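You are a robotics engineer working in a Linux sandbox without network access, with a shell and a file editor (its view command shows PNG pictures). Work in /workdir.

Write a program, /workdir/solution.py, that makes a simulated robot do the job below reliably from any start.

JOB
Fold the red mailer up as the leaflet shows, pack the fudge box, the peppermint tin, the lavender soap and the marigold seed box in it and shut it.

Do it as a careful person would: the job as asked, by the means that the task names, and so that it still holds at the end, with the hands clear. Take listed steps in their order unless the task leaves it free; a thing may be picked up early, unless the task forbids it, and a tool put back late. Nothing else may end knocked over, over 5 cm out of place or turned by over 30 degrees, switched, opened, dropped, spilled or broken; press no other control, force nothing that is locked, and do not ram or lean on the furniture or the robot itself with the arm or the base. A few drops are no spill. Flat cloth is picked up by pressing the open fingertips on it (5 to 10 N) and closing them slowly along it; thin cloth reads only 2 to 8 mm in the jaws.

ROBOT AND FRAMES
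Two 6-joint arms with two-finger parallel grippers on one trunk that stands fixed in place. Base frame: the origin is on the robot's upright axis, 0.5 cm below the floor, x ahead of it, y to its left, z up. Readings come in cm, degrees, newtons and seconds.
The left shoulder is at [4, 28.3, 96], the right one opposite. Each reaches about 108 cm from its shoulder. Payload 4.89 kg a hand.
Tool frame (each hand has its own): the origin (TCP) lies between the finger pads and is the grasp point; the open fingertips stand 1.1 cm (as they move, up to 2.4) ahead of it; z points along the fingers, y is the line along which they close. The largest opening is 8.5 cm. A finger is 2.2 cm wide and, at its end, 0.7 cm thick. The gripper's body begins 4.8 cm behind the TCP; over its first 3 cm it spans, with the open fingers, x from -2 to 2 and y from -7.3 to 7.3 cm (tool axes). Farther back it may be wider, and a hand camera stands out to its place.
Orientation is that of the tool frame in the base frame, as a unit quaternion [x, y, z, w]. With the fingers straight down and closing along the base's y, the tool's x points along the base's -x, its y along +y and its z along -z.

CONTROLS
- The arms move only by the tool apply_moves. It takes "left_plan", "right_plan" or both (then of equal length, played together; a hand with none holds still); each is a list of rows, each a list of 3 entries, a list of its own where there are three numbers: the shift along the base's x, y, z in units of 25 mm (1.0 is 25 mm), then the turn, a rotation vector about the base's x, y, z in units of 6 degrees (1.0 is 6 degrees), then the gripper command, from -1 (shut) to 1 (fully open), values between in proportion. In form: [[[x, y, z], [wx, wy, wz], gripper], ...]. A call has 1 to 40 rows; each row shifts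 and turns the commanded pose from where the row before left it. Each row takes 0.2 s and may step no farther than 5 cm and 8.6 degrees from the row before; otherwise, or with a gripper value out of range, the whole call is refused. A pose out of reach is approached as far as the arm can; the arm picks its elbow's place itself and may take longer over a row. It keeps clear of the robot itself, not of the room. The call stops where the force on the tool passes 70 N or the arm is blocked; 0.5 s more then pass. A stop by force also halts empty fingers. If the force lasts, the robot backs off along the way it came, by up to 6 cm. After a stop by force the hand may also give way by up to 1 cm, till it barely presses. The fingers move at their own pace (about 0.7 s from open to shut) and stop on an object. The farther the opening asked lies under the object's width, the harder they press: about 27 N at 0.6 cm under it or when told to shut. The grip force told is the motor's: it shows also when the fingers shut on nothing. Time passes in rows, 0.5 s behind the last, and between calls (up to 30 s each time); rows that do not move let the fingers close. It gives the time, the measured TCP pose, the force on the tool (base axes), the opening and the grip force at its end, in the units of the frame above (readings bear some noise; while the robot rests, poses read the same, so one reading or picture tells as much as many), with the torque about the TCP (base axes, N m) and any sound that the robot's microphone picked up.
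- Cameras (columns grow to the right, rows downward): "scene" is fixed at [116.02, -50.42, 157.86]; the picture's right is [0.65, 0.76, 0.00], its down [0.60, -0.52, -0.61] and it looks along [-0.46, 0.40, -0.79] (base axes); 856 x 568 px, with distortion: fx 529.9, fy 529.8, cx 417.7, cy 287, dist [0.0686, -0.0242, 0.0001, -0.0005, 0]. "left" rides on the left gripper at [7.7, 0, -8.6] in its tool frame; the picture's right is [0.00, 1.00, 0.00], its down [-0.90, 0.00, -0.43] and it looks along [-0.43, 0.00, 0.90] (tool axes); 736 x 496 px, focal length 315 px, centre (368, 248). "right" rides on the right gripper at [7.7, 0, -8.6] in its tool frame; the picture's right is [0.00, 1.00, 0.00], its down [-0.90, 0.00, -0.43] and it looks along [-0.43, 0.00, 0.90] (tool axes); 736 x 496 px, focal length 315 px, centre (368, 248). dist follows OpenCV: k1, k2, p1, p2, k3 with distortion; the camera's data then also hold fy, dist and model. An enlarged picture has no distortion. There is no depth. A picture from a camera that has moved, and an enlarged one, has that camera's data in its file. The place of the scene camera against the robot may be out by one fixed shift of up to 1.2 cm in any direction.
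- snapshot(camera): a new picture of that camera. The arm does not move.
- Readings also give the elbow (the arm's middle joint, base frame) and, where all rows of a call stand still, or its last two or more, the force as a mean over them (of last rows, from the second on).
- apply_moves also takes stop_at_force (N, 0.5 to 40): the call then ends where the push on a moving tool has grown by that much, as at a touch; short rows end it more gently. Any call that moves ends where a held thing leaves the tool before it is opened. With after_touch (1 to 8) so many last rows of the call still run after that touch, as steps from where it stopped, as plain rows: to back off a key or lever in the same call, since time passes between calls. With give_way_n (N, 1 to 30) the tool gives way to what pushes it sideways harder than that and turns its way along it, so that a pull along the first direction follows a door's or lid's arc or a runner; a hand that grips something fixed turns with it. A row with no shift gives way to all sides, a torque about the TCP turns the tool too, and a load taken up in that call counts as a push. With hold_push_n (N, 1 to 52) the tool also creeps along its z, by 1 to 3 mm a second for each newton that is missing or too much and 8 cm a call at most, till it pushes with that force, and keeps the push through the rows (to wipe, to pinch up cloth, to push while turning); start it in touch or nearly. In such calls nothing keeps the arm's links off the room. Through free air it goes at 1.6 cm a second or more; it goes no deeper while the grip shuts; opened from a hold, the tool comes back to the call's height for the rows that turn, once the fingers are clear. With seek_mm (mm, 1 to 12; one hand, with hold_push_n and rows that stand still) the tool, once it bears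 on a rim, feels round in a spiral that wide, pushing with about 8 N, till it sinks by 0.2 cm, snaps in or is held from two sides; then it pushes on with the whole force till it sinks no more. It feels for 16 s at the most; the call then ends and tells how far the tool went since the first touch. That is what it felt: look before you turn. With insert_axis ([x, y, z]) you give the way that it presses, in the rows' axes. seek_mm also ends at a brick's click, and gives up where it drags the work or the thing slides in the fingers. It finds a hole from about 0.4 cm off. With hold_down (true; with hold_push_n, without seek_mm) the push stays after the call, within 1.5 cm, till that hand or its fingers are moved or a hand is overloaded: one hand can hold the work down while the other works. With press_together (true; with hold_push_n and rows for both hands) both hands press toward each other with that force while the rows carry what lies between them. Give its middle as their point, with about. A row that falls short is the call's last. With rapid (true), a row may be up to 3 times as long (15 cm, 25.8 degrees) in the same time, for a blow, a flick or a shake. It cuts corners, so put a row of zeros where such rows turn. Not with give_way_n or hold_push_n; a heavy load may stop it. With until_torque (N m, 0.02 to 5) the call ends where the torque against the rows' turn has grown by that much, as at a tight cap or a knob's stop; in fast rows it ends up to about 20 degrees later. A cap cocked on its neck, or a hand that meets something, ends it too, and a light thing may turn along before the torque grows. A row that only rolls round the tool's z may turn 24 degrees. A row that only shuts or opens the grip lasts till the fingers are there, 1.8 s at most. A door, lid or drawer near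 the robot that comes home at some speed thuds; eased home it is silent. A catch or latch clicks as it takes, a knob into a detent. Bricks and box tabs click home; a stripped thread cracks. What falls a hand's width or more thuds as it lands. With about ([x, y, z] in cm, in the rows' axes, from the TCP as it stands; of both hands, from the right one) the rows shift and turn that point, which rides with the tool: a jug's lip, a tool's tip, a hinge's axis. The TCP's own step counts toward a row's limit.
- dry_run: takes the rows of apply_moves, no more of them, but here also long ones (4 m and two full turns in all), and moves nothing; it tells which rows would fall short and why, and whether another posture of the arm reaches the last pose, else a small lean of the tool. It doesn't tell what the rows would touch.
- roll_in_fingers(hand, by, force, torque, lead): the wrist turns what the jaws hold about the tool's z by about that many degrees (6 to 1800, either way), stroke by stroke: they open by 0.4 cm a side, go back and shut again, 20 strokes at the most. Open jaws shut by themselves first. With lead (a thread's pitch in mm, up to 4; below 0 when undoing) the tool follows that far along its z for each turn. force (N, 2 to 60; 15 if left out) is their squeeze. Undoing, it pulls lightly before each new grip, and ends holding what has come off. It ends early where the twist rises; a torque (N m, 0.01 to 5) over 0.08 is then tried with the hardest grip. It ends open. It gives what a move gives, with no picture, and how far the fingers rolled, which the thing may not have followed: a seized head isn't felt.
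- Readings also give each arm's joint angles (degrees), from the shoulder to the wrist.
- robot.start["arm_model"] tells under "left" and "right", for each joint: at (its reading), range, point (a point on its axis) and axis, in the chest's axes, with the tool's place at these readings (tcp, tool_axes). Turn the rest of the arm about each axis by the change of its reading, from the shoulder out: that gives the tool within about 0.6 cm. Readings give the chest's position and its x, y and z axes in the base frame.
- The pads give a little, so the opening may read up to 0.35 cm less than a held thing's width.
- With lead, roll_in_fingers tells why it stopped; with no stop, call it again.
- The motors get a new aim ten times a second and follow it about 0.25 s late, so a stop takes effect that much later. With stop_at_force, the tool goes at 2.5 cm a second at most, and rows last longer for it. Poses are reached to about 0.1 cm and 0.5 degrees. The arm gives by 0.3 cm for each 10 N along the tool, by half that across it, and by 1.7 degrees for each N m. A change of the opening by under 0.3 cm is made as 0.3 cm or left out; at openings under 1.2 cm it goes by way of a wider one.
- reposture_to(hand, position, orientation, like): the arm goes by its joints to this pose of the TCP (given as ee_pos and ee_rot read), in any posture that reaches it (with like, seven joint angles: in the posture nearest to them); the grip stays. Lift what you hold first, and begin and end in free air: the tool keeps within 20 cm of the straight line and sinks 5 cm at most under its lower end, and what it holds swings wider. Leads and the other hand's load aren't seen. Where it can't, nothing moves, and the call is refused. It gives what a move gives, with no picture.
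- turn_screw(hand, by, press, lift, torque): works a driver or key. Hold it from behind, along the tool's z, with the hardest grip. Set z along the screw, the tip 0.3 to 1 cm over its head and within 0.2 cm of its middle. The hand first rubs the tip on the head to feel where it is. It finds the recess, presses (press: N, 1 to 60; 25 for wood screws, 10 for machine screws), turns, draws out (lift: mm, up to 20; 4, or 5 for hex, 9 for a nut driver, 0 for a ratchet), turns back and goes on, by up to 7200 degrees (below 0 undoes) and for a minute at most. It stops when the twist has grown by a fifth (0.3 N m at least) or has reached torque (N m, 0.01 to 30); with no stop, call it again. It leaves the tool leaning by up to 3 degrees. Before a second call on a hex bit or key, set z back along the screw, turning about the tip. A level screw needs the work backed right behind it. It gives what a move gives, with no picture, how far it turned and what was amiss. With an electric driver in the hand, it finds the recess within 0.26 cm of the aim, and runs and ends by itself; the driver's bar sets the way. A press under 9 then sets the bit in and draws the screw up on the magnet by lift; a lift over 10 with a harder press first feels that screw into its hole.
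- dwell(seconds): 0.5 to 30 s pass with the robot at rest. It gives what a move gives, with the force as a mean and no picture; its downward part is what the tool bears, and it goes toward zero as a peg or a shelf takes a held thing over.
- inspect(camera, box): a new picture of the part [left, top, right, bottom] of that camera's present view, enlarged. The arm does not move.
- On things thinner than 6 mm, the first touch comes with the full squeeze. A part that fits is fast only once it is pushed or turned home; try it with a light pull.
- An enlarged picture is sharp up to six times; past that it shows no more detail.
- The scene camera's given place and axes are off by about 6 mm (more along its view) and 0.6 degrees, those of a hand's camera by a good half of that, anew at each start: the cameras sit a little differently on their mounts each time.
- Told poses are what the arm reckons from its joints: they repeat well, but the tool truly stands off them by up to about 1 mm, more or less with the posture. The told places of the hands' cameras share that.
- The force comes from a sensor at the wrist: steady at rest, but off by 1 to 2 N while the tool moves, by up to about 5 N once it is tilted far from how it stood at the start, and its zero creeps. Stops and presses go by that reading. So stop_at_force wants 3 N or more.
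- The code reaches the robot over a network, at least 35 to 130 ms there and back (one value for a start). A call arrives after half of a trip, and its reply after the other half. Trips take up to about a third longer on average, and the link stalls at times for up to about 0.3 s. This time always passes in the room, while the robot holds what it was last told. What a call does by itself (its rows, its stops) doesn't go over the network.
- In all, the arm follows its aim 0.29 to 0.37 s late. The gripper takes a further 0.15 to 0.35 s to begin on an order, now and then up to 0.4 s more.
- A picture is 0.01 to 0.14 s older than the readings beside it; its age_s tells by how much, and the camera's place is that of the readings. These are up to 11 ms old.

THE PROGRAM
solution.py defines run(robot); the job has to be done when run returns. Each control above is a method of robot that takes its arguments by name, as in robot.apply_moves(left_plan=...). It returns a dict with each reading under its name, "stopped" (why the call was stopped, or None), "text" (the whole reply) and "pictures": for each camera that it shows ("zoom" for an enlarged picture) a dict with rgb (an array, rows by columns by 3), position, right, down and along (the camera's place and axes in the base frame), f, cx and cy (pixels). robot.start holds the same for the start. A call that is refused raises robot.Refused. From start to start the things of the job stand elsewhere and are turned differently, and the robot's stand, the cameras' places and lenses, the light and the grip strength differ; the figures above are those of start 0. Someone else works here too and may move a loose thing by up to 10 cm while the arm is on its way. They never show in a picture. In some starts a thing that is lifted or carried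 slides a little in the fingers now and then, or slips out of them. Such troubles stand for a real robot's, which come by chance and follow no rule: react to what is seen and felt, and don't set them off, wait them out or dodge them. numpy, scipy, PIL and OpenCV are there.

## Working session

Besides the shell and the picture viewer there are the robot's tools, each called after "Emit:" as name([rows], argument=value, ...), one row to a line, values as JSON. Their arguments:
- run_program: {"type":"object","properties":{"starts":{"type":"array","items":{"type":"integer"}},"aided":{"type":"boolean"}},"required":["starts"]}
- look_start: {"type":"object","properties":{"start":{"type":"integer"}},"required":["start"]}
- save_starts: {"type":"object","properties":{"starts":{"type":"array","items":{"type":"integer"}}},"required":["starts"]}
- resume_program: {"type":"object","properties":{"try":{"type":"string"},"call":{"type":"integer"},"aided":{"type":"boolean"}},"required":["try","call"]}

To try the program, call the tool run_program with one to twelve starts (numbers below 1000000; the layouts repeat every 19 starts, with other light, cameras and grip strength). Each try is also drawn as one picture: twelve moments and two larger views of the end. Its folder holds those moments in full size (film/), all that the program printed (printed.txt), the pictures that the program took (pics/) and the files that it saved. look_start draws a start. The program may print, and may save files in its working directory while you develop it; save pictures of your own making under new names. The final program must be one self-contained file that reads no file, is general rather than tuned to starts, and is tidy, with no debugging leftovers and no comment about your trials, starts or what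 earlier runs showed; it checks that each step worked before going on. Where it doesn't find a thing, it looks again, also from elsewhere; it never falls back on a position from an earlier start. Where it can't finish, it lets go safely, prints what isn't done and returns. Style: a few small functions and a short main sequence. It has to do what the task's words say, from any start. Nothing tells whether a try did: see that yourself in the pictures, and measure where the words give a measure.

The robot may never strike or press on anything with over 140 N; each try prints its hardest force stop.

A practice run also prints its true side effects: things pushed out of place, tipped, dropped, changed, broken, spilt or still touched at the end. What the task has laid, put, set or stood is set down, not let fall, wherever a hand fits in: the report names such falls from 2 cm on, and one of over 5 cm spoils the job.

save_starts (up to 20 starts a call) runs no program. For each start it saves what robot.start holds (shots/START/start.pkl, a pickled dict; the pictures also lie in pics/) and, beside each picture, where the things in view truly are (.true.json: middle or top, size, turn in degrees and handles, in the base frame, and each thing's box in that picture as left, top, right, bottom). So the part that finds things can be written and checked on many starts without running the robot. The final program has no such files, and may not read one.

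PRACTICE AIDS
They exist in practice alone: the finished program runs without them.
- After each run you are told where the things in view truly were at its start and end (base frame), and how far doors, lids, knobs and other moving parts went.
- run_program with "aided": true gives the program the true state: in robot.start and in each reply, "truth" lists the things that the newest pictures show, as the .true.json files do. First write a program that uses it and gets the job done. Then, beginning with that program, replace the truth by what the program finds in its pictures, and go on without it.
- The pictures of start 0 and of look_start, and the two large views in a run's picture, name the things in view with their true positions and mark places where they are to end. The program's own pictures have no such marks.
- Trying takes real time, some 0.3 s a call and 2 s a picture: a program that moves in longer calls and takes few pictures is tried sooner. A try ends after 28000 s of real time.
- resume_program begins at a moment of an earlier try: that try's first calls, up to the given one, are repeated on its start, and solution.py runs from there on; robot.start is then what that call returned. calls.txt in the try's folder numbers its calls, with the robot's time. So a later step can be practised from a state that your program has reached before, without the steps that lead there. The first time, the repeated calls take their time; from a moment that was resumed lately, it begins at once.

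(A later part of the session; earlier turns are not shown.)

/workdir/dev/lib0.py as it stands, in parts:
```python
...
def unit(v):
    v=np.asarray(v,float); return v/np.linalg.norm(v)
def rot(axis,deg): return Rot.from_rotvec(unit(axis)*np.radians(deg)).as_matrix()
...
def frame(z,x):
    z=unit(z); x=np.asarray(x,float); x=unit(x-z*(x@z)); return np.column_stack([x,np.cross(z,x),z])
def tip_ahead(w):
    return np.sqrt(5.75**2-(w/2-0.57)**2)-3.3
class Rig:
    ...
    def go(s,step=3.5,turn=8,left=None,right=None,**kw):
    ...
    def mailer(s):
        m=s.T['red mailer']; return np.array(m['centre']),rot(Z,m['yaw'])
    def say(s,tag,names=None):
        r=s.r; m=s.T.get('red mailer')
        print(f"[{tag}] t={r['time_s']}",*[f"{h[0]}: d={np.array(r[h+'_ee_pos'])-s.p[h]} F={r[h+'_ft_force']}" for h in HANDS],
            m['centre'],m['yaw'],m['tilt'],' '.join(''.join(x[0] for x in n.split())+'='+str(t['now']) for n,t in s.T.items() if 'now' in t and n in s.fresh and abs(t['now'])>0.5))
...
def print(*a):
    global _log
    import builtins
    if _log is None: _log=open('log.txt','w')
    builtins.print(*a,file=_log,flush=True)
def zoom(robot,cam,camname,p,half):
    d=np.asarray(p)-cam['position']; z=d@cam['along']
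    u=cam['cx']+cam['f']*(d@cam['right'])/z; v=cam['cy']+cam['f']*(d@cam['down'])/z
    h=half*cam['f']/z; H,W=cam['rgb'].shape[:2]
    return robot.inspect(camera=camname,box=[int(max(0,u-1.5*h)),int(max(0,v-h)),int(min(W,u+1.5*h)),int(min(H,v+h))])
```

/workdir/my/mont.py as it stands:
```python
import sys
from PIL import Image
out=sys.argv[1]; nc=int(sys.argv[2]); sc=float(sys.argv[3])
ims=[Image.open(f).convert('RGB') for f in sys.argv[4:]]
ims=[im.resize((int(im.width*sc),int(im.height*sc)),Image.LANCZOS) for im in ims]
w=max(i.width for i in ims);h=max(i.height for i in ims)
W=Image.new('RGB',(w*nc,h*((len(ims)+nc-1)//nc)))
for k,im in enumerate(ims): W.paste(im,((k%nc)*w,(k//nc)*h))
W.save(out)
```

```bash
cd /workdir; for d in $(ls -d runs/* | tail -1); do cat $d/log.txt | sed 's/l: d.*r: //'; done
```

```text
[0.1] t=6.9 d=[-0.02 -0.04  0.06] F=[-0.8, 1.5, 1.0] [69.7, -4.1, 73.7] -1.0 0 
[0] t=8.2 d=[-0.09 -0.04  0.02] F=[-1.0, 0.9, 0.9] [69.7, -4.1, 73.7] -1.0 0 
[-0.1] t=10.5 d=[ 0.03 -0.02  0.13] F=[-1.9, 1.2, 4.1] [69.7, -4.1, 73.7] -1.0 0 
[-0.2] t=11.8 d=[ 0.05 -0.03  0.23] F=[-2.8, 1.3, 6.5] [69.7, -4.1, 73.7] -1.0 0 
[x 0 arc 0] t=15.2 d=[ 0.07 -0.56  0.04] F=[-2.6, -12.7, 2.2] [69.7, -3.9, 73.7] -1.0 0 
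[x 0 arc 4] t=16.5 d=[ 0.05 -0.54 -0.17] F=[-0.9, -13.2, -0.4] [69.7, -3.9, 73.7] -1.0 0 fw=1.7
[x 0 arc 8] t=17.9 d=[ 0.06 -0.56 -0.18] F=[-1.2, -13.2, -0.3] [69.7, -3.8, 73.7] -1.0 0 fw=5.2
[x 0 arc 12] t=19.2 d=[ 0.06 -0.56 -0.19] F=[-0.3, -12.6, -0.6] [69.7, -3.8, 73.7] -1.0 0 fw=8.6
[x 0 arc 16] t=20.5 d=[ 0.07 -0.59 -0.16] F=[-0.8, -12.8, -1.5] [69.7, -3.8, 73.7] -1.0 0 fw=12.4
[x 0 arc 20] t=21.9 d=[ 0.03 -0.03 -0.05] F=[-1.1, 0.1, 0.2] [69.8, -3.8, 73.7] -1.0 0 
[x -0.2 arc 0] t=26.4 d=[ 0.05 -0.47  0.23] F=[-3.7, -11.5, 7.2] [69.8, -3.8, 73.7] -1.0 0 
[x -0.2 arc 4] t=27.7 d=[ 0.06 -0.48 -0.16] F=[-1.7, -11.5, 0.8] [69.8, -3.8, 73.7] -1.0 0 
[x -0.2 arc 8] t=29.1 d=[ 0.06 -0.5  -0.21] F=[-1.1, -10.6, -0.4] [69.8, -3.8, 73.7] -1.0 0 fw=3.2
[x -0.2 arc 12] t=30.4 d=[ 0.04 -0.52 -0.24] F=[-0.3, -10.3, -1.1] [69.8, -3.8, 73.7] -1.0 0 fw=6.5
[x -0.2 arc 16] t=31.7 d=[ 0.07 -0.54 -0.26] F=[0.9, -12.5, -0.7] [69.8, -3.8, 73.7] -1.0 0 fw=9.5
[x -0.2 arc 20] t=33.0 d=[ 0.07 -0.6  -0.2 ] F=[0.3, -12.8, -0.6] [69.8, -3.8, 73.7] -1.0 0 fw=13.4
[y -0.2 arc 0] t=39.8 d=[ 0.02 -0.24  0.21] F=[-1.3, -4.9, 5.9] [69.8, -3.8, 73.7] -1.0 0 
[y -0.2 arc 4] t=41.1 d=[ 0.01 -0.22 -0.07] F=[0.1, -5.0, -0.3] [69.8, -3.8, 73.7] -1.0 0 fw=0.9
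[y -0.2 arc 8] t=42.4 d=[ 0.02 -0.26 -0.15] F=[0.0, -4.9, -0.7] [69.8, -3.8, 73.7] -1.0 0 fw=3.6
[y -0.2 arc 12] t=43.8 d=[-0.01 -0.07 -0.02] F=[-0.9, 0.0, -0.1] [69.8, -3.8, 73.7] -1.0 0 
[y -0.2 arc 16] t=45.1 d=[-0.02 -0.08 -0.03] F=[-0.9, 0.0, -0.1] [69.8, -3.8, 73.7] -1.0 0 
[y -0.2 arc 20] t=46.4 d=[-0.01 -0.05 -0.03] F=[-0.2, 0.6, -0.1] [69.8, -3.8, 73.7] -1.0 0 
79.3805034160614
```

```bash
cd /workdir && cat > dev/e1.py <<'E'
def run(robot):
    g=Rig(robot); c,M=g.mailer(); zt=c[2]-0.15
    P=lambda x,y,z: np.array([c[0],c[1],zt])+M@[x,y,z]
    def tip(p,R,w=0,lx=0,ly=0): return (p-R@[lx,ly,tip_ahead(w)],R,w)
    t0=time.time()
    sc=robot.start['pictures']['scene']
    RL=frame(-Z,M@Y)
    # gripper portraits
    pc=np.array([65,-30,105.]); v=unit(pc-sc['position']); side=unit(np.cross(v,Z)); dn=np.cross(v,side)
    for R in (frame(dn,v),frame(dn,-side)):
        for w in (0,8.5):
            g.go(right=[(pc+8*dn,R,w)]*6); r=zoom(robot,sc,'scene',pc,13)
            print('portrait',g.r['right_ee_pos'],g.r['right_ee_rot'])
    RR=frame(-Z,M@-Y)
    g.go(left=[tip(P(0,5,10),RL,8.5),tip(P(0,5,1),RL,8.5)],right=[tip(P(3,-18,8),RR,2)])
    g.go(left=[tip(P(0,5,0),RL,8.5)]*3,step=0.5); g.say('press')
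    g.go(left=[tip(P(-4,5,0),RL,8.5)],step=0.7); g.say('drag -4')
    g.go(left=[tip(P(-4,5,0),rot(Z,-10)@RL,8.5)],step=0.7,turn=3); g.say('turn -10')
    g.go(left=[tip(P(-4,5,0),RL,8.5)],step=0.7,turn=3); g.say('turn 0')
    g.go(left=[tip(P(-4,5,2),RL,8.5)])
    c,M=g.mailer()
    RL=rot(M@X,-15)@frame(-Z,M@Y); RR=frame(-Z,M@-Y)
    g.go(left=[tip(P(3,1.5,2),RL,8.5),tip(P(3,1.5,1),RL,8.5)],right=[tip(P(4,-14.5,1),RR,2)])
    g.go(left=[tip(P(3,1.5,-0.5),RL,8.5)]*3,step=0.5); g.say('hold')
    # tool y = -box x here
    def corner(s,out,z,yaw,roll,back=0):
        R=rot(M@X,back)@rot(Z,yaw)@rot(M@Y,roll)@RR
        return tip(P(4+s*1.7,-11.9-out,z),R,2,-1.1,s*1.7*np.sign(RR[:,1]@M[:,0]))
    pr=0.45
    for tag,path in (('down',[corner(1,1,-0.1,10,0)]),('in',[corner(1,-pr,-0.1,10,0)]),('roll',[corner(1,-pr,0.65,10,-11)]),
                     ('swap',[corner(1,-pr,0.65,0,-11),corner(-1,-pr,0,-10,-11)])):
        g.go(right=path,step=0.5,turn=4); g.say(tag)
    zoom(robot,sc,'scene',P(3,-12,2),5)
    for a in (10,15,20,30,40):
        rr=6.25-pr; b=np.radians(a)
        f=min(1,(a-5)/15)
        g.go(right=[corner(-1,rr*np.cos(b)-6.25-0.2*f,rr*np.sin(b)-0.5,-10,-11*(1-f),25*f)],step=0.5,turn=4); g.say(a)
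    zoom(robot,sc,'scene',P(3,-12,3),5)
    print(time.time()-t0)
E
cat dev/lib0.py dev/e1.py > solution.py
```

```text
(no output)
```

Emit:
run_program(starts=[22], aided=true)

```text
start 22: the program ran to its end; ended at 40 s after 27 calls; force stops 0; side effects: gift box is still touched; gift box front is still touched; picture: runs/009_start22/film.png
truly, at the start (base frame, cm): red mailer middle [69.7, -4.1, 73.7], turned -1.0 degrees; fudge box middle [33.9, -8.0, 74.6], turned -54.0 degrees; red mailer inside top [69.7, -3.7, 73.9], turned -1.0 degrees; peppermint tin middle [49.2, 14.8, 74.5], turned -118.0 degrees; lavender soap middle [89.2, -14.9, 74.6], turned -79.0 degrees; marigold seed box middle [101.6, 2.8, 74.4], turned -19.0 degrees; red mailer left front ear middle [58.0, -12.5, 73.7], turned to -0.0 degrees (shut 90.0, open 0.0); red mailer front wall middle [69.5, -12.8, 73.7], turned to 0.0 degrees (shut 90.0, open 0.0); red mailer left lid wing middle [59.5, 13.6, 73.7], turned to 0.0 degrees (shut 90.0, open 0.0); red mailer left back ear middle [58.3, 4.8, 73.7], turned to 0.0 degrees (shut 90.0, open 0.0); red mailer left outer wall middle [57.2, -3.8, 73.7], turned to -0.0 degrees (shut 90.0, open 0.0); red mailer left wall top middle [53.7, -3.8, 73.7], turned to 0.0 degrees (shut 90.0, open 0.0); red mailer left inner wall middle [50.3, -3.7, 73.7], turned to 0.0 degrees (shut 90.0, open 0.0); red mailer lid middle [70.0, 13.4, 73.7], turned to -0.0 degrees (shut 90.0, open 0.0); red mailer tuck flap middle [70.1, 21.6, 73.7], turned to -0.0 degrees (shut 90.0, open 0.0); red mailer right front ear middle [81.0, -13.0, 73.7], turned to -0.0 degrees (shut 90.0, open 0.0)
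truly, at the end (base frame, cm): red mailer middle [67.3, -3.9, 73.7], turned -1.0 degrees; fudge box middle [33.9, -8.0, 74.6], turned -54.0 degrees; red mailer inside top [67.3, -3.5, 73.9], turned -1.0 degrees; peppermint tin middle [49.2, 14.8, 74.5], turned -118.0 degrees; lavender soap middle [89.2, -14.9, 74.6], turned -79.0 degrees; marigold seed box middle [101.6, 2.8, 74.4], turned -19.0 degrees; red mailer front wall middle [67.2, -12.0, 75.6], turned to 37.6 degrees (shut 90.0, open 0.0); red mailer back wall middle [67.4, 4.9, 73.7], turned to 0.0 degrees (shut 90.0, open 0.0); red mailer right front ear middle [78.7, -12.1, 75.6], turned to 0.0 degrees (shut 90.0, open 0.0); red mailer right outer wall middle [79.8, -4.1, 73.7], turned to 0.0 degrees (shut 90.0, open 0.0); red mailer right back ear middle [78.9, 4.6, 73.7], turned to 0.0 degrees (shut 90.0, open 0.0); red mailer right wall top middle [83.3, -4.2, 73.7], turned to -0.0 degrees (shut 90.0, open 0.0); red mailer left outer wall middle [54.8, -3.7, 73.7], turned to 0.0 degrees (shut 90.0, open 0.0); red mailer left front ear middle [55.7, -11.8, 75.6], turned to 0.0 degrees (shut 90.0, open 0.0); red mailer lid middle [67.6, 13.5, 73.7], turned to -0.0 degrees (shut 90.0, open 0.0); red mailer left back ear middle [55.9, 4.9, 73.7], turned to 0.0 degrees (shut 90.0, open 0.0)
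truly, parts that move: red mailer left front ear turns from 90 (shut) to 0 (open) degrees: -0 at the start, -0 to -0 on the way, 0 at the end; red mailer front wall turns from 90 (shut) to 0 (open) degrees: 0 at the start, 0 to 37.6 on the way, 37.6 at the end; red mailer left lid wing turns from 90 (shut) to 0 (open) degrees: 0 at the start, 0 to 0 on the way, 0 at the end; red mailer left back ear turns from 90 (shut) to 0 (open) degrees: 0 at the start, 0 to 0 on the way, 0 at the end; red mailer left outer wall turns from 90 (shut) to 0 (open) degrees: -0 at the start, -0 to -0 on the way, 0 at the end; red mailer left wall top turns from 90 (shut) to 0 (open) degrees: 0 at the start, 0 to 0 on the way, -0 at the end; red mailer left inner wall turns from 90 (shut) to 0 (open) degrees: 0 at the start, 0 to 0 on the way, 0 at the end; red mailer lid turns from 90 (shut) to 0 (open) degrees: -0 at the start, -0 to -0 on the way, -0 at the end
```

```bash
cd /workdir; for d in $(ls -d runs/* | tail -1); do cat $d/log.txt ; python3 my/mont.py my/a.png 2 0.8 $d/pics/*zoom.png; done
```

```text
portrait [69.4, -30.03, 98.29] [0.003, 0.958, -0.001, 0.286]
portrait [69.4, -30.03, 98.29] [0.003, 0.958, -0.001, 0.286]
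portrait [69.41, -30.01, 98.28] [-0.673, 0.682, -0.203, 0.203]
portrait [69.41, -30.01, 98.27] [-0.673, 0.682, -0.203, 0.203]
[press] t=18.2 l: d=[-0.01  0.01  0.35] F=[-1.7, 1.5, 6.6] r: d=[-0.02  0.02  0.02] F=[-0.9, 0.4, 0.7] [69.7, -4.1, 73.7] -1.0 0 
[drag -4] t=20.1 l: d=[ 0.11 -0.01  0.31] F=[2.4, 0.9, 6.4] r: d=[-0.01  0.02  0.01] F=[-0.9, 0.4, 0.8] [67.2, -4.1, 73.7] -1.0 0 
[turn -10] t=21.7 l: d=[-0.01 -0.13  0.34] F=[0.4, -0.2, 5.7] r: d=[-0.02  0.02  0.01] F=[-1.1, 0.1, 0.7] [67.2, -4.1, 73.7] -2.0 0 
[turn 0] t=23.2 l: d=[ 0.02 -0.07  0.32] F=[-0.1, 1.8, 6.4] r: d=[-0.02  0.02  0.01] F=[-0.8, 0.6, 0.9] [67.2, -4.1, 73.7] -1.0 0 
[hold] t=27.2 l: d=[ 0.02 -0.03  1.06] F=[-4.7, 1.9, 20.5] r: d=[-0.05  0.02  0.05] F=[-0.6, 0.6, 0.2] [67.2, -4.1, 73.7] -1.0 0 
[down] t=28.6 l: d=[ 0.03 -0.03  1.06] F=[-4.2, 1.9, 20.7] r: d=[0.03 0.03 0.14] F=[0.0, 0.3, 2.4] [67.2, -4.1, 73.7] -1.0 0 
[in] t=29.9 l: d=[ 0.03 -0.02  1.06] F=[-4.2, 2.6, 20.4] r: d=[ 0.04 -0.45  0.13] F=[0.0, -11.0, 1.4] [67.2, -4.1, 73.7] -1.0 0 
[roll] t=31.3 l: d=[0.05 0.01 1.06] F=[-3.9, 3.5, 20.9] r: d=[ 0.08 -0.38 -0.04] F=[0.6, -9.5, 0.6] [67.2, -4.1, 73.7] -1.0 0 fw=4.7
[swap] t=33.3 l: d=[0.08 0.07 1.05] F=[-2.2, 3.9, 20.8] r: d=[ 0.06 -0.32 -0.03] F=[1.1, -8.5, 0.3] [67.3, -4.0, 73.7] -1.0 0 fw=4.7
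[10] t=34.7 l: d=[0.08 0.07 1.05] F=[-2.1, 4.8, 21.3] r: d=[ 0.   -0.3  -0.03] F=[-1.0, -8.4, -0.7] [67.3, -4.0, 73.7] -1.0 0 fw=9.1
[15] t=36.0 l: d=[0.09 0.09 1.03] F=[-2.4, 5.0, 20.9] r: d=[-0.02 -0.28 -0.07] F=[-0.5, -7.7, -2.0] [67.3, -3.9, 73.7] -1.0 0 fw=13.0
[20] t=37.4 l: d=[0.09 0.1  1.03] F=[-2.2, 4.8, 20.7] r: d=[-0.02 -0.27 -0.04] F=[-1.2, -7.0, -1.1] [67.3, -3.9, 73.7] -1.0 0 fw=17.1
[30] t=38.7 l: d=[0.09 0.1  1.03] F=[-2.2, 5.0, 20.6] r: d=[ 0.02 -0.33 -0.03] F=[-0.2, -9.5, 0.0] [67.3, -3.9, 73.7] -1.0 0 fw=26.2
[40] t=40.0 l: d=[0.09 0.1  1.03] F=[-2.3, 4.7, 20.4] r: d=[-0.05 -0.22  0.02] F=[0.8, -6.2, 0.1] [67.3, -3.9, 73.7] -1.0 0 fw=37.5
56.84445118904114
```

View /workdir/my/a.png

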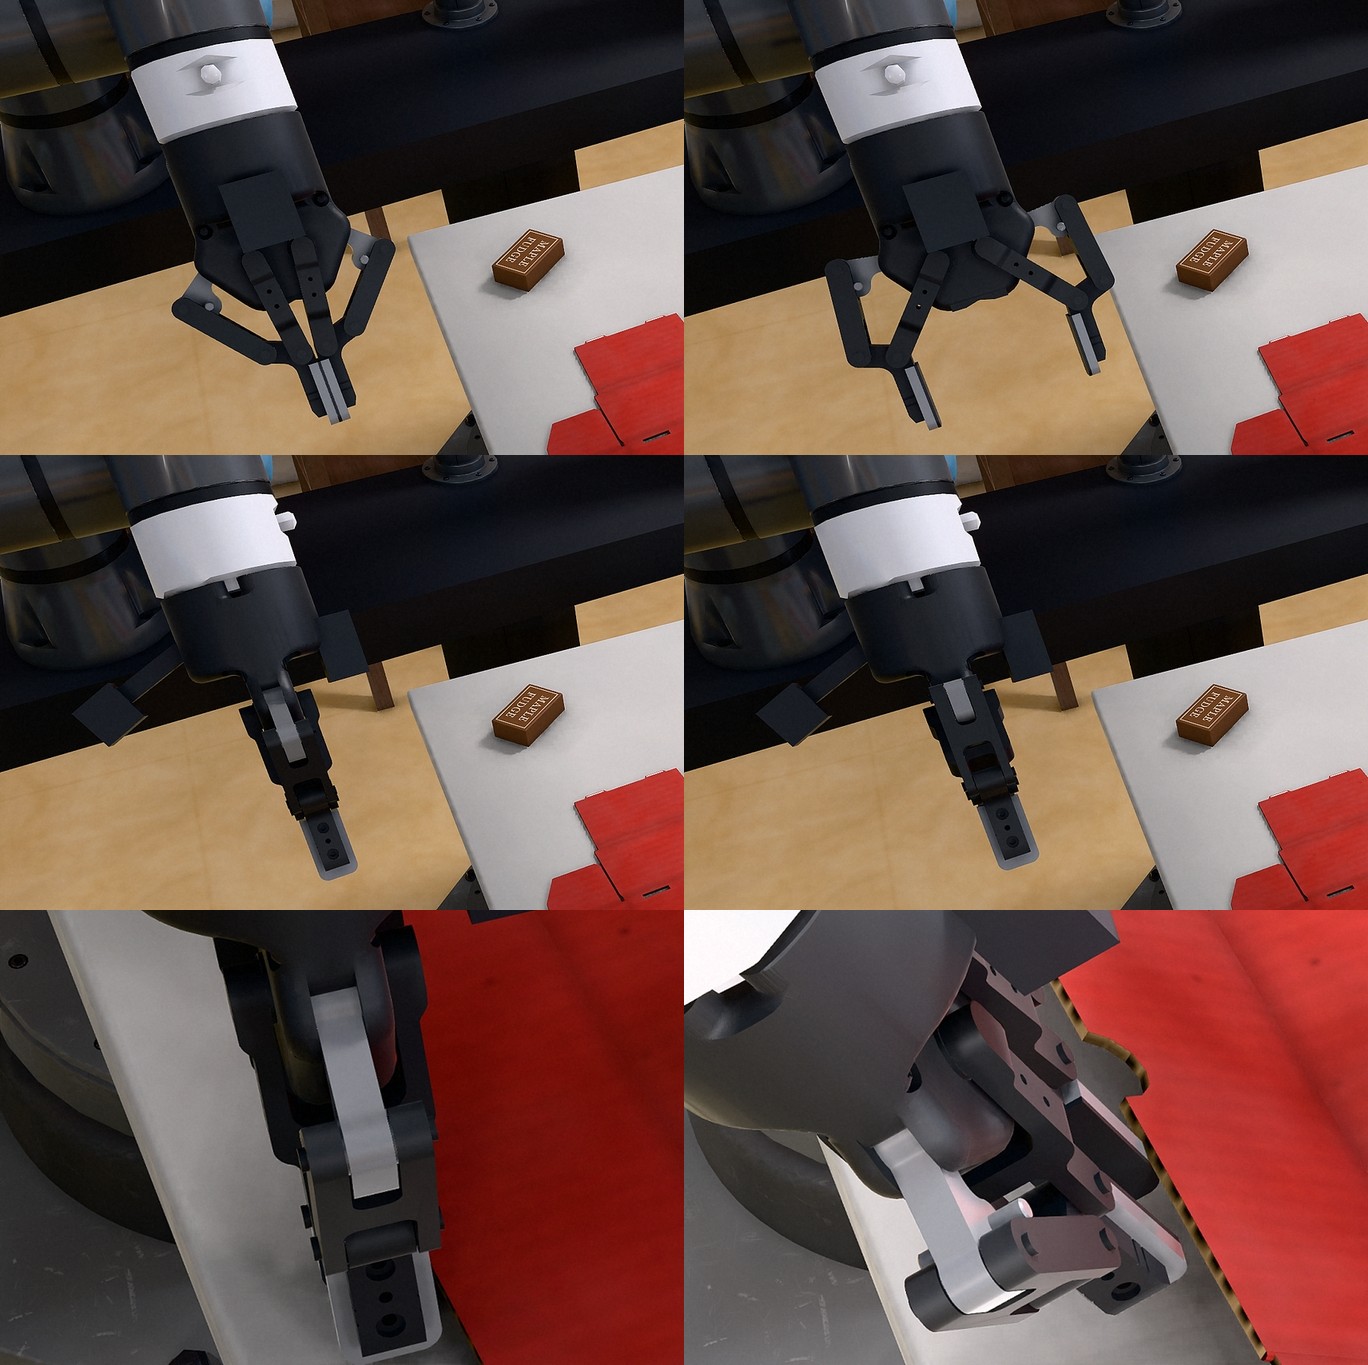

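```bash
cd /workdir && cat > my/util.py <<'E'
import json,pickle,numpy as np,cv2
def truth(i):
    T={}
    for c in ['left','right','scene']:
        for t in json.load(open(f'/workdir/shots/{i}/pics/000_{c}.true.json'))['things']: T[t['name']]=t
    return T
def start(i): return pickle.load(open(f'/workdir/shots/{i}/start.pkl','rb'))
def load(f):
    c=json.load(open(f.replace('.png','.json'))); c={k:(np.array(v) if isinstance(v,list) else v) for k,v in c.items()}
    c['rgb']=cv2.imread(f)[:,:,::-1].copy(); return c
def proj(c,P):
    d=np.asarray(P,float)-c['position']; z=d@c['along']; x=d@c['right']/z; y=d@c['down']/z
    if 'dist' in c:
        k1,k2,p1,p2,k3=c['dist']; r=x*x+y*y; s=1+k1*r+k2*r*r+k3*r**3
        x,y=x*s+2*p1*x*y+p2*(r+2*x*x),y*s+p1*(r+2*y*y)+2*p2*x*y
        x=np.where(r>1.5,1e3,x)
    x=np.where(z<1,1e3,x)
    return np.stack([c['cx']+c['f']*x,c['cy']+c.get('fy',c['f'])*y],-1)
def warp(c,P):
    uv=proj(c,P).astype(np.float32); return cv2.remap(c['rgb'],uv[...,0]-.5,uv[...,1]-.5,cv2.INTER_LINEAR)
E
cat > my/top.py <<'E'
import sys; sys.path.insert(0,'my')
from util import *
ims=[]
for i in (0,2,7,9,12,14,55,18):
    T=truth(i); c=start(i)['pictures']['scene']; z=T['red mailer']['centre'][2]-.15
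    s=2.5; xs=np.arange(160,0,-1/s); ys=np.arange(60,-100,-1/s)
    P=np.stack([*np.meshgrid(xs,ys,indexing='ij'),np.full((len(xs),len(ys)),z)],-1)
    im=warp(c,P).copy()
    px=lambda x,y:(int((60-y)*s),int((160-x)*s))
    for k in range(-100,161,20):
        cv2.line(im,px(k,60),px(k,-100),(0,0,255) ,1); cv2.line(im,px(0,k),px(160,k),(0,0,255) if k else (255,0,0),1)
    for y in (42,-42): cv2.circle(im,px(6,y),int(92*s),(0,255,0),1)
    cv2.putText(im,str(i),(5,25),0,1,(255,255,0),2); ims.append(im)
cv2.imwrite('my/a.png',np.vstack([np.hstack(ims[:4]),np.hstack(ims[4:])])[:,:,::-1])
for i in list(range(22))+[28,32,33,36,37,38,47,51,55]:
    p=start(i)['pictures']; print(i,[(c[0],p[c]['rgb'].shape[1],p[c]['f'],p[c].get('model'),p[c].get('dist',[0])[0]) for c in p])
E
python3 my/top.py | sed 's/np.float64//g' | head -12
```

```text
0 [('s', 856, 529.9, 'radial', (0.0686)), ('r', 736, 314.9, None, 0), ('l', 736, 314.9, None, 0)]
1 [('s', 856, 581.2, 'radial', (0.0686)), ('r', 736, 314.9, None, 0), ('l', 736, 314.9, None, 0)]
2 [('s', 856, 494.6, 'radial', (0.0686)), ('r', 736, 314.9, None, 0), ('l', 736, 314.9, None, 0)]
3 [('s', 856, 759.7, 'radial', (0.0686)), ('r', 736, 314.9, None, 0), ('l', 736, 314.9, None, 0)]
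4 [('s', 856, 759.7, 'radial', (0.0686)), ('r', 736, 314.9, None, 0), ('l', 736, 314.9, None, 0)]
5 [('s', 856, 580.8, 'radial', (0.0686)), ('r', 736, 314.9, None, 0), ('l', 736, 314.9, None, 0)]
6 [('s', 856, 693.7, 'radial', (0.0686)), ('r', 736, 314.9, None, 0), ('l', 736, 314.9, None, 0)]
7 [('s', 856, 759.7, 'radial', (0.0686)), ('r', 736, 314.9, None, 0), ('l', 736, 314.9, None, 0)]
8 [('s', 856, 580.0, 'radial', (0.0686)), ('r', 736, 314.9, None, 0), ('l', 736, 314.9, None, 0)]
9 [('s', 856, 600.9, 'radial', (0.0686)), ('r', 736, 314.9, None, 0), ('l', 736, 314.9, None, 0)]
10 [('s', 856, 731.6, 'radial', (0.0686)), ('r', 736, 314.9, None, 0), ('l', 736, 314.9, None, 0)]
11 [('s', 856, 606.8, 'radial', (0.0686)), ('r', 736, 314.9, None, 0), ('l', 736, 314.9, None, 0)]
```

View /workdir/my/a.png

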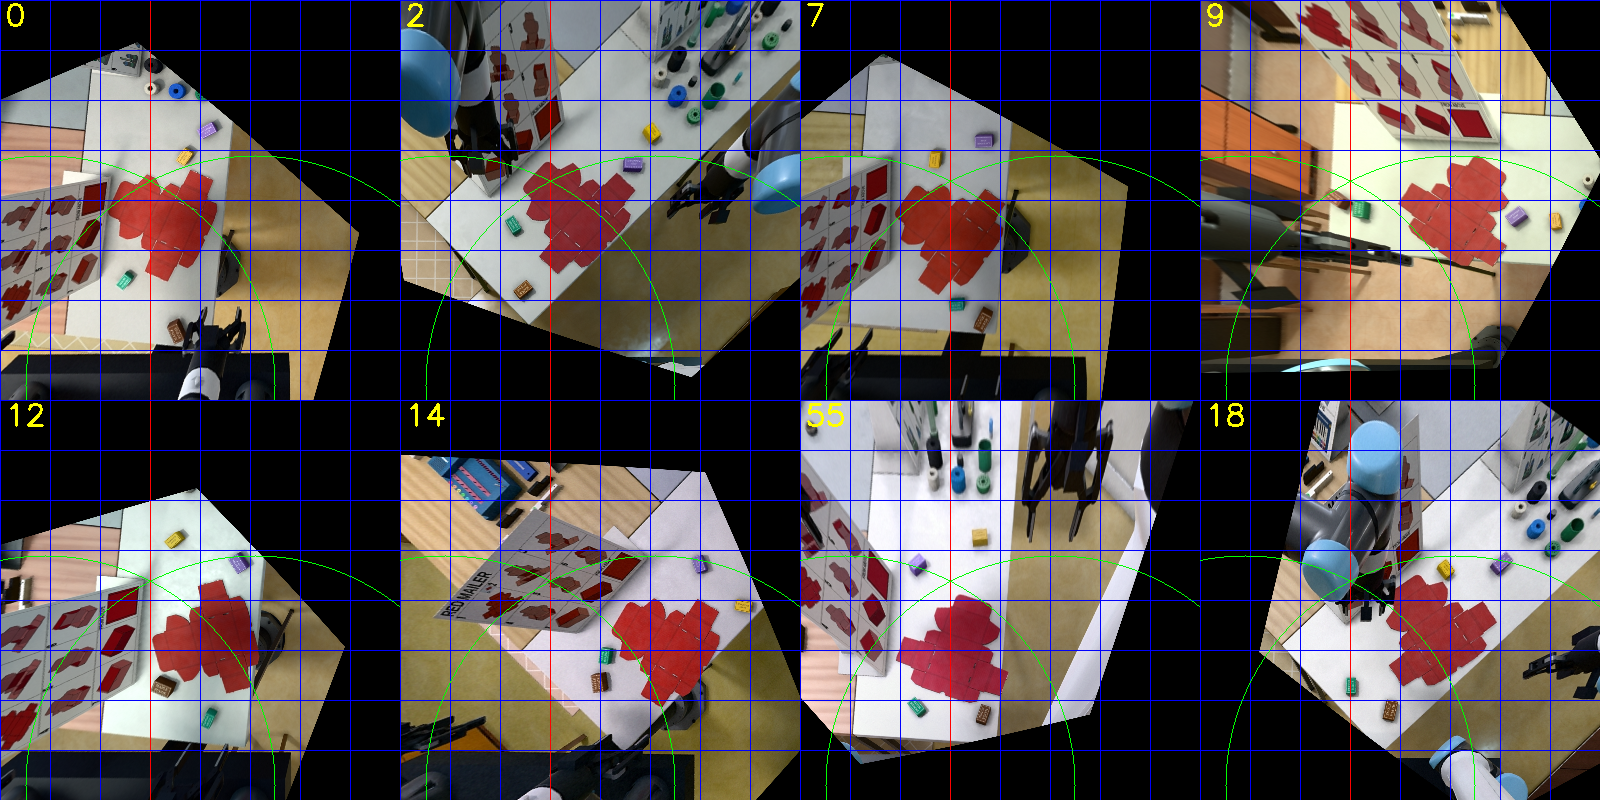

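```bash
cd /workdir && cat > dev/e1.py <<'E'
def run(robot):
    g=Rig(robot); c,M=g.mailer(); zt=c[2]-0.15
    P=lambda x,y,z: np.array([c[0],c[1],zt])+M@[x,y,z]
    Rv=rot(M@X,-25.5)@frame(-Z,-M@Y)
    for (x,y) in ((12,-2),(6,18)):
        r=g.go(right=[(P(x,y,34)-Rv@[7.7,0,-8.6],Rv,8.5)]*3)
        robot.inspect(camera='right',box=[368-180,248-120,368+180,248+120])
        print(g.T)
E
cat dev/lib0.py dev/e1.py > solution.py
```

```text
(no output)
```

Emit:
run_program(starts=[55], aided=true)

```text
start 55: the program ran to its end; ended at 5 s after 4 calls; force stops 0; side effects: none; picture: runs/010_start55/film.png
truly, at the start (base frame, cm): red mailer middle [54.5, 0.7, 73.8], turned -109.0 degrees; fudge box middle [34.1, -12.2, 74.6], turned 161.0 degrees; red mailer inside top [54.8, 0.6, 74.0], turned -109.0 degrees; peppermint tin middle [37.5, 14.6, 74.5], turned 40.0 degrees; lavender soap middle [94.4, 14.3, 74.7], turned -48.0 degrees; marigold seed box middle [105.2, -10.5, 74.5], turned 95.0 degrees; mailer leaflet middle [72.0, 36.1, 86.9], turned -4.0 degrees; red mailer left inner wall middle [60.8, 19.0, 73.8], turned to 0.0 degrees (shut 90.0, open 0.0); red mailer left wall top middle [59.7, 15.8, 73.8], turned to 0.0 degrees (shut 90.0, open 0.0); red mailer right inner wall middle [48.1, -17.7, 73.8], turned to -0.0 degrees (shut 90.0, open 0.0); red mailer left outer wall middle [58.6, 12.5, 73.8], turned to -0.0 degrees (shut 90.0, open 0.0); red mailer left front ear middle [50.0, 14.4, 73.8], turned to -0.0 degrees (shut 90.0, open 0.0); red mailer right back ear middle [58.9, -13.0, 73.8], turned to 0.0 degrees (shut 90.0, open 0.0); red mailer right wall top middle [49.2, -14.4, 73.8], turned to -0.0 degrees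 (shut 90.0, open 0.0); red mailer right lid wing middle [67.5, -15.0, 73.8], turned to 0.0 degrees (shut 90.0, open 0.0); red mailer right outer wall middle [50.4, -11.1, 73.8], turned to -0.0 degrees (shut 90.0, open 0.0)
truly, at the end (base frame, cm): red mailer middle [54.5, 0.7, 73.8], turned -109.0 degrees; fudge box middle [34.1, -12.2, 74.6], turned 161.0 degrees; red mailer inside top [54.8, 0.6, 74.0], turned -109.0 degrees; peppermint tin middle [37.5, 14.6, 74.5], turned 40.0 degrees; lavender soap middle [94.4, 14.3, 74.7], turned -48.0 degrees; marigold seed box middle [105.2, -10.5, 74.5], turned 95.0 degrees; red mailer right lid wing middle [67.5, -15.0, 73.8], turned to 0.0 degrees (shut 90.0, open 0.0); red mailer lid middle [70.9, -5.0, 73.8], turned to -0.0 degrees (shut 90.0, open 0.0); red mailer tuck flap middle [78.8, -7.8, 73.8], turned to -0.0 degrees (shut 90.0, open 0.0); mailer leaflet middle [72.0, 36.1, 86.9], turned -4.0 degrees; red mailer right back ear middle [58.9, -13.0, 73.8], turned to 0.0 degrees (shut 90.0, open 0.0); red mailer back wall middle [62.8, -2.2, 73.8], turned to -0.0 degrees (shut 90.0, open 0.0); red mailer left lid wing middle [74.4, 4.9, 73.8], turned to 0.0 degrees (shut 90.0, open 0.0); red mailer left inner wall middle [60.8, 19.0, 73.8], turned to 0.0 degrees (shut 90.0, open 0.0); red mailer left wall top middle [59.7, 15.8, 73.8], turned to 0.0 degrees (shut 90.0, open 0.0); red mailer left back ear middle [66.4, 8.7, 73.8], turned to 0.0 degrees (shut 90.0, open 0.0)
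truly, parts that move: red mailer left inner wall turns from 90 (shut) to 0 (open) degrees: 0 at the start, 0 to 0 on the way, 0 at the end; red mailer left wall top turns from 90 (shut) to 0 (open) degrees: 0 at the start, 0 to 0 on the way, 0 at the end; red mailer right inner wall turns from 90 (shut) to 0 (open) degrees: -0 at the start, -0 to -0 on the way, -0 at the end; red mailer left outer wall turns from 90 (shut) to 0 (open) degrees: -0 at the start, -0 to -0 on the way, -0 at the end; red mailer left front ear turns from 90 (shut) to 0 (open) degrees: -0 at the start, -0 to -0 on the way, -0 at the end; red mailer right back ear turns from 90 (shut) to 0 (open) degrees: 0 at the start, 0 to 0 on the way, 0 at the end; red mailer right wall top turns from 90 (shut) to 0 (open) degrees: -0 at the start, -0 to -0 on the way, -0 at the end; red mailer right lid wing turns from 90 (shut) to 0 (open) degrees: 0 at the start, 0 to 0 on the way, 0 at the end
```

```bash
cd /workdir; cat > my/rect.py <<'E'
import sys,glob; sys.path.insert(0,'my')
from util import *
T=truth(55); c0=np.array(T['red mailer']['centre']); 
ax=[np.arctan2(*(np.array(T[n]['pivot'])-c0)[1::-1]) for n in ['red mailer tuck flap']]; print(np.degrees(ax)-90)
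a=ax[0]-np.pi/2
M=np.array([[np.cos(a),-np.sin(a),0],[np.sin(a),np.cos(a),0],[0,0,1]])
fs=sorted(glob.glob(sorted(glob.glob('runs/*'))[-1]+'/pics/*zoom.png'))
ims=[]
for f,(y1,y0) in zip(fs,((9,-13),(30,8))):
    c=load(f); s=36; x1=24 if y1==9 else 16
    xs=np.arange(-2,x1,1/s); ys=np.arange(y1,y0,-1/s)
    G=np.stack([*np.meshgrid(xs,ys),np.full((len(ys),len(xs)),0.15)],-1)
    im=warp(c,G@M.T+c0).copy(); ov=im.copy()
    for k in range(-13,31):
        cv2.line(ov,((k+2)*s,0),((k+2)*s,2000),(0,255,255),1); cv2.line(ov,(0,(y1-k)*s),(2000,(y1-k)*s),(0,255,255),1)
    im=(im*.8+ov*.2).astype(np.uint8)
    for k in range(-12,31,2):
        cv2.putText(im,str(k),((k+2)*s,12),0,.45,(0,0,255),1); cv2.putText(im,str(k),(0,(y1-k)*s),0,.45,(0,0,255),1)
    ims.append(im)
cv2.imwrite('my/a.png',np.hstack(ims)[:,:,::-1])
E
python3 my/rect.py
```

```text
Traceback (most recent call last):
  File "/workdir/my/rect.py", line 4, in <module>
    ax=[np.arctan2(*(np.array(T[n]['pivot'])-c0)[1::-1]) for n in ['red mailer tuck flap']]; print(np.degrees(ax)-90)
                              ~^^^
KeyError: 'red mailer tuck flap'
```

View /workdir/my/a.png

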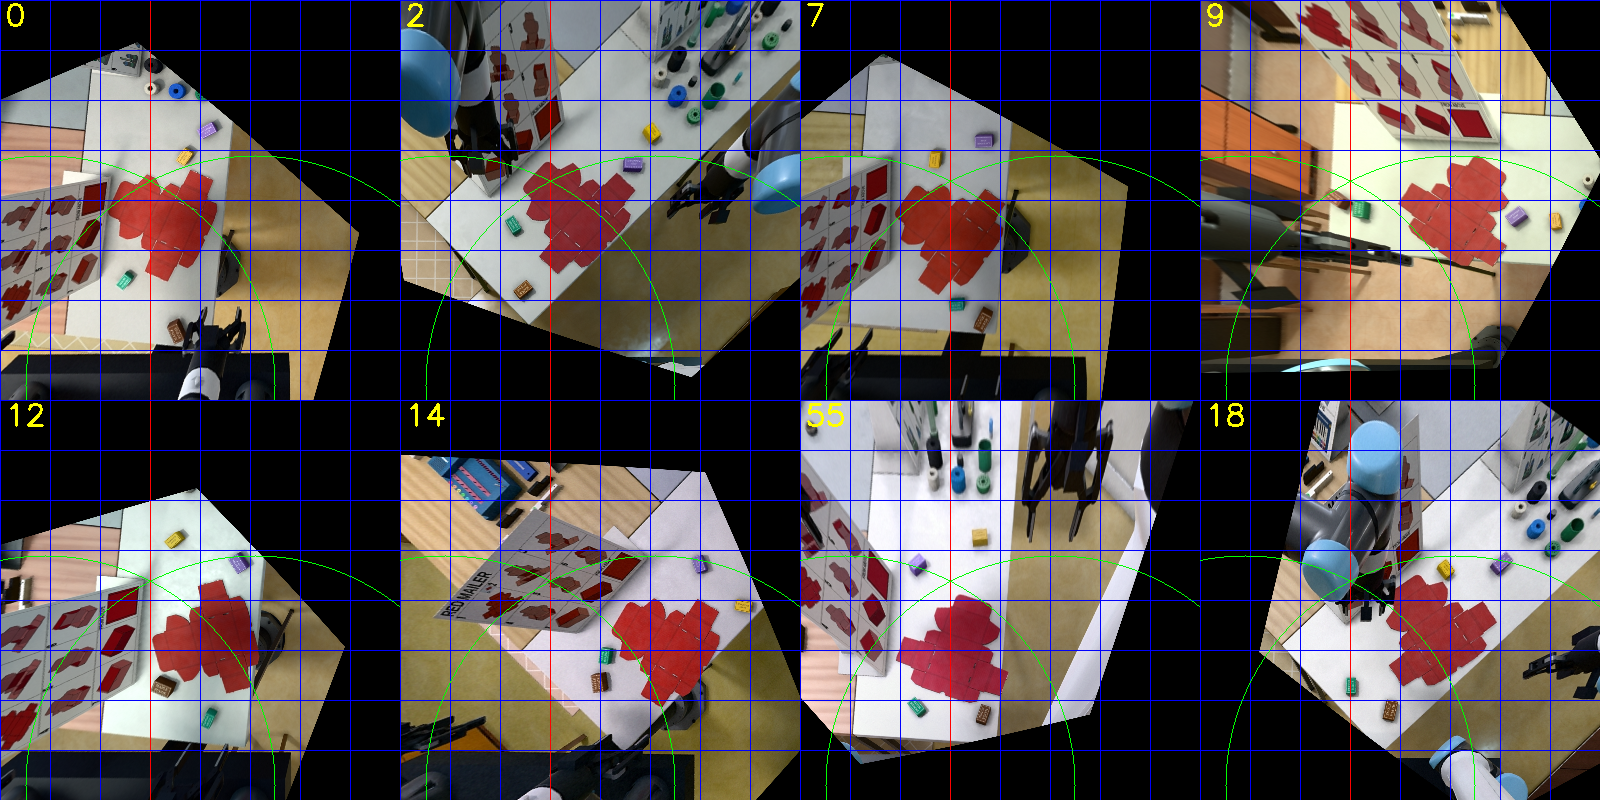

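```bash
cd /workdir; sed -i '/^ax=/d; s/^a=ax.*/a=np.radians(-109.15)/' my/rect.py; python3 my/rect.py
```

```text
(no output)
```

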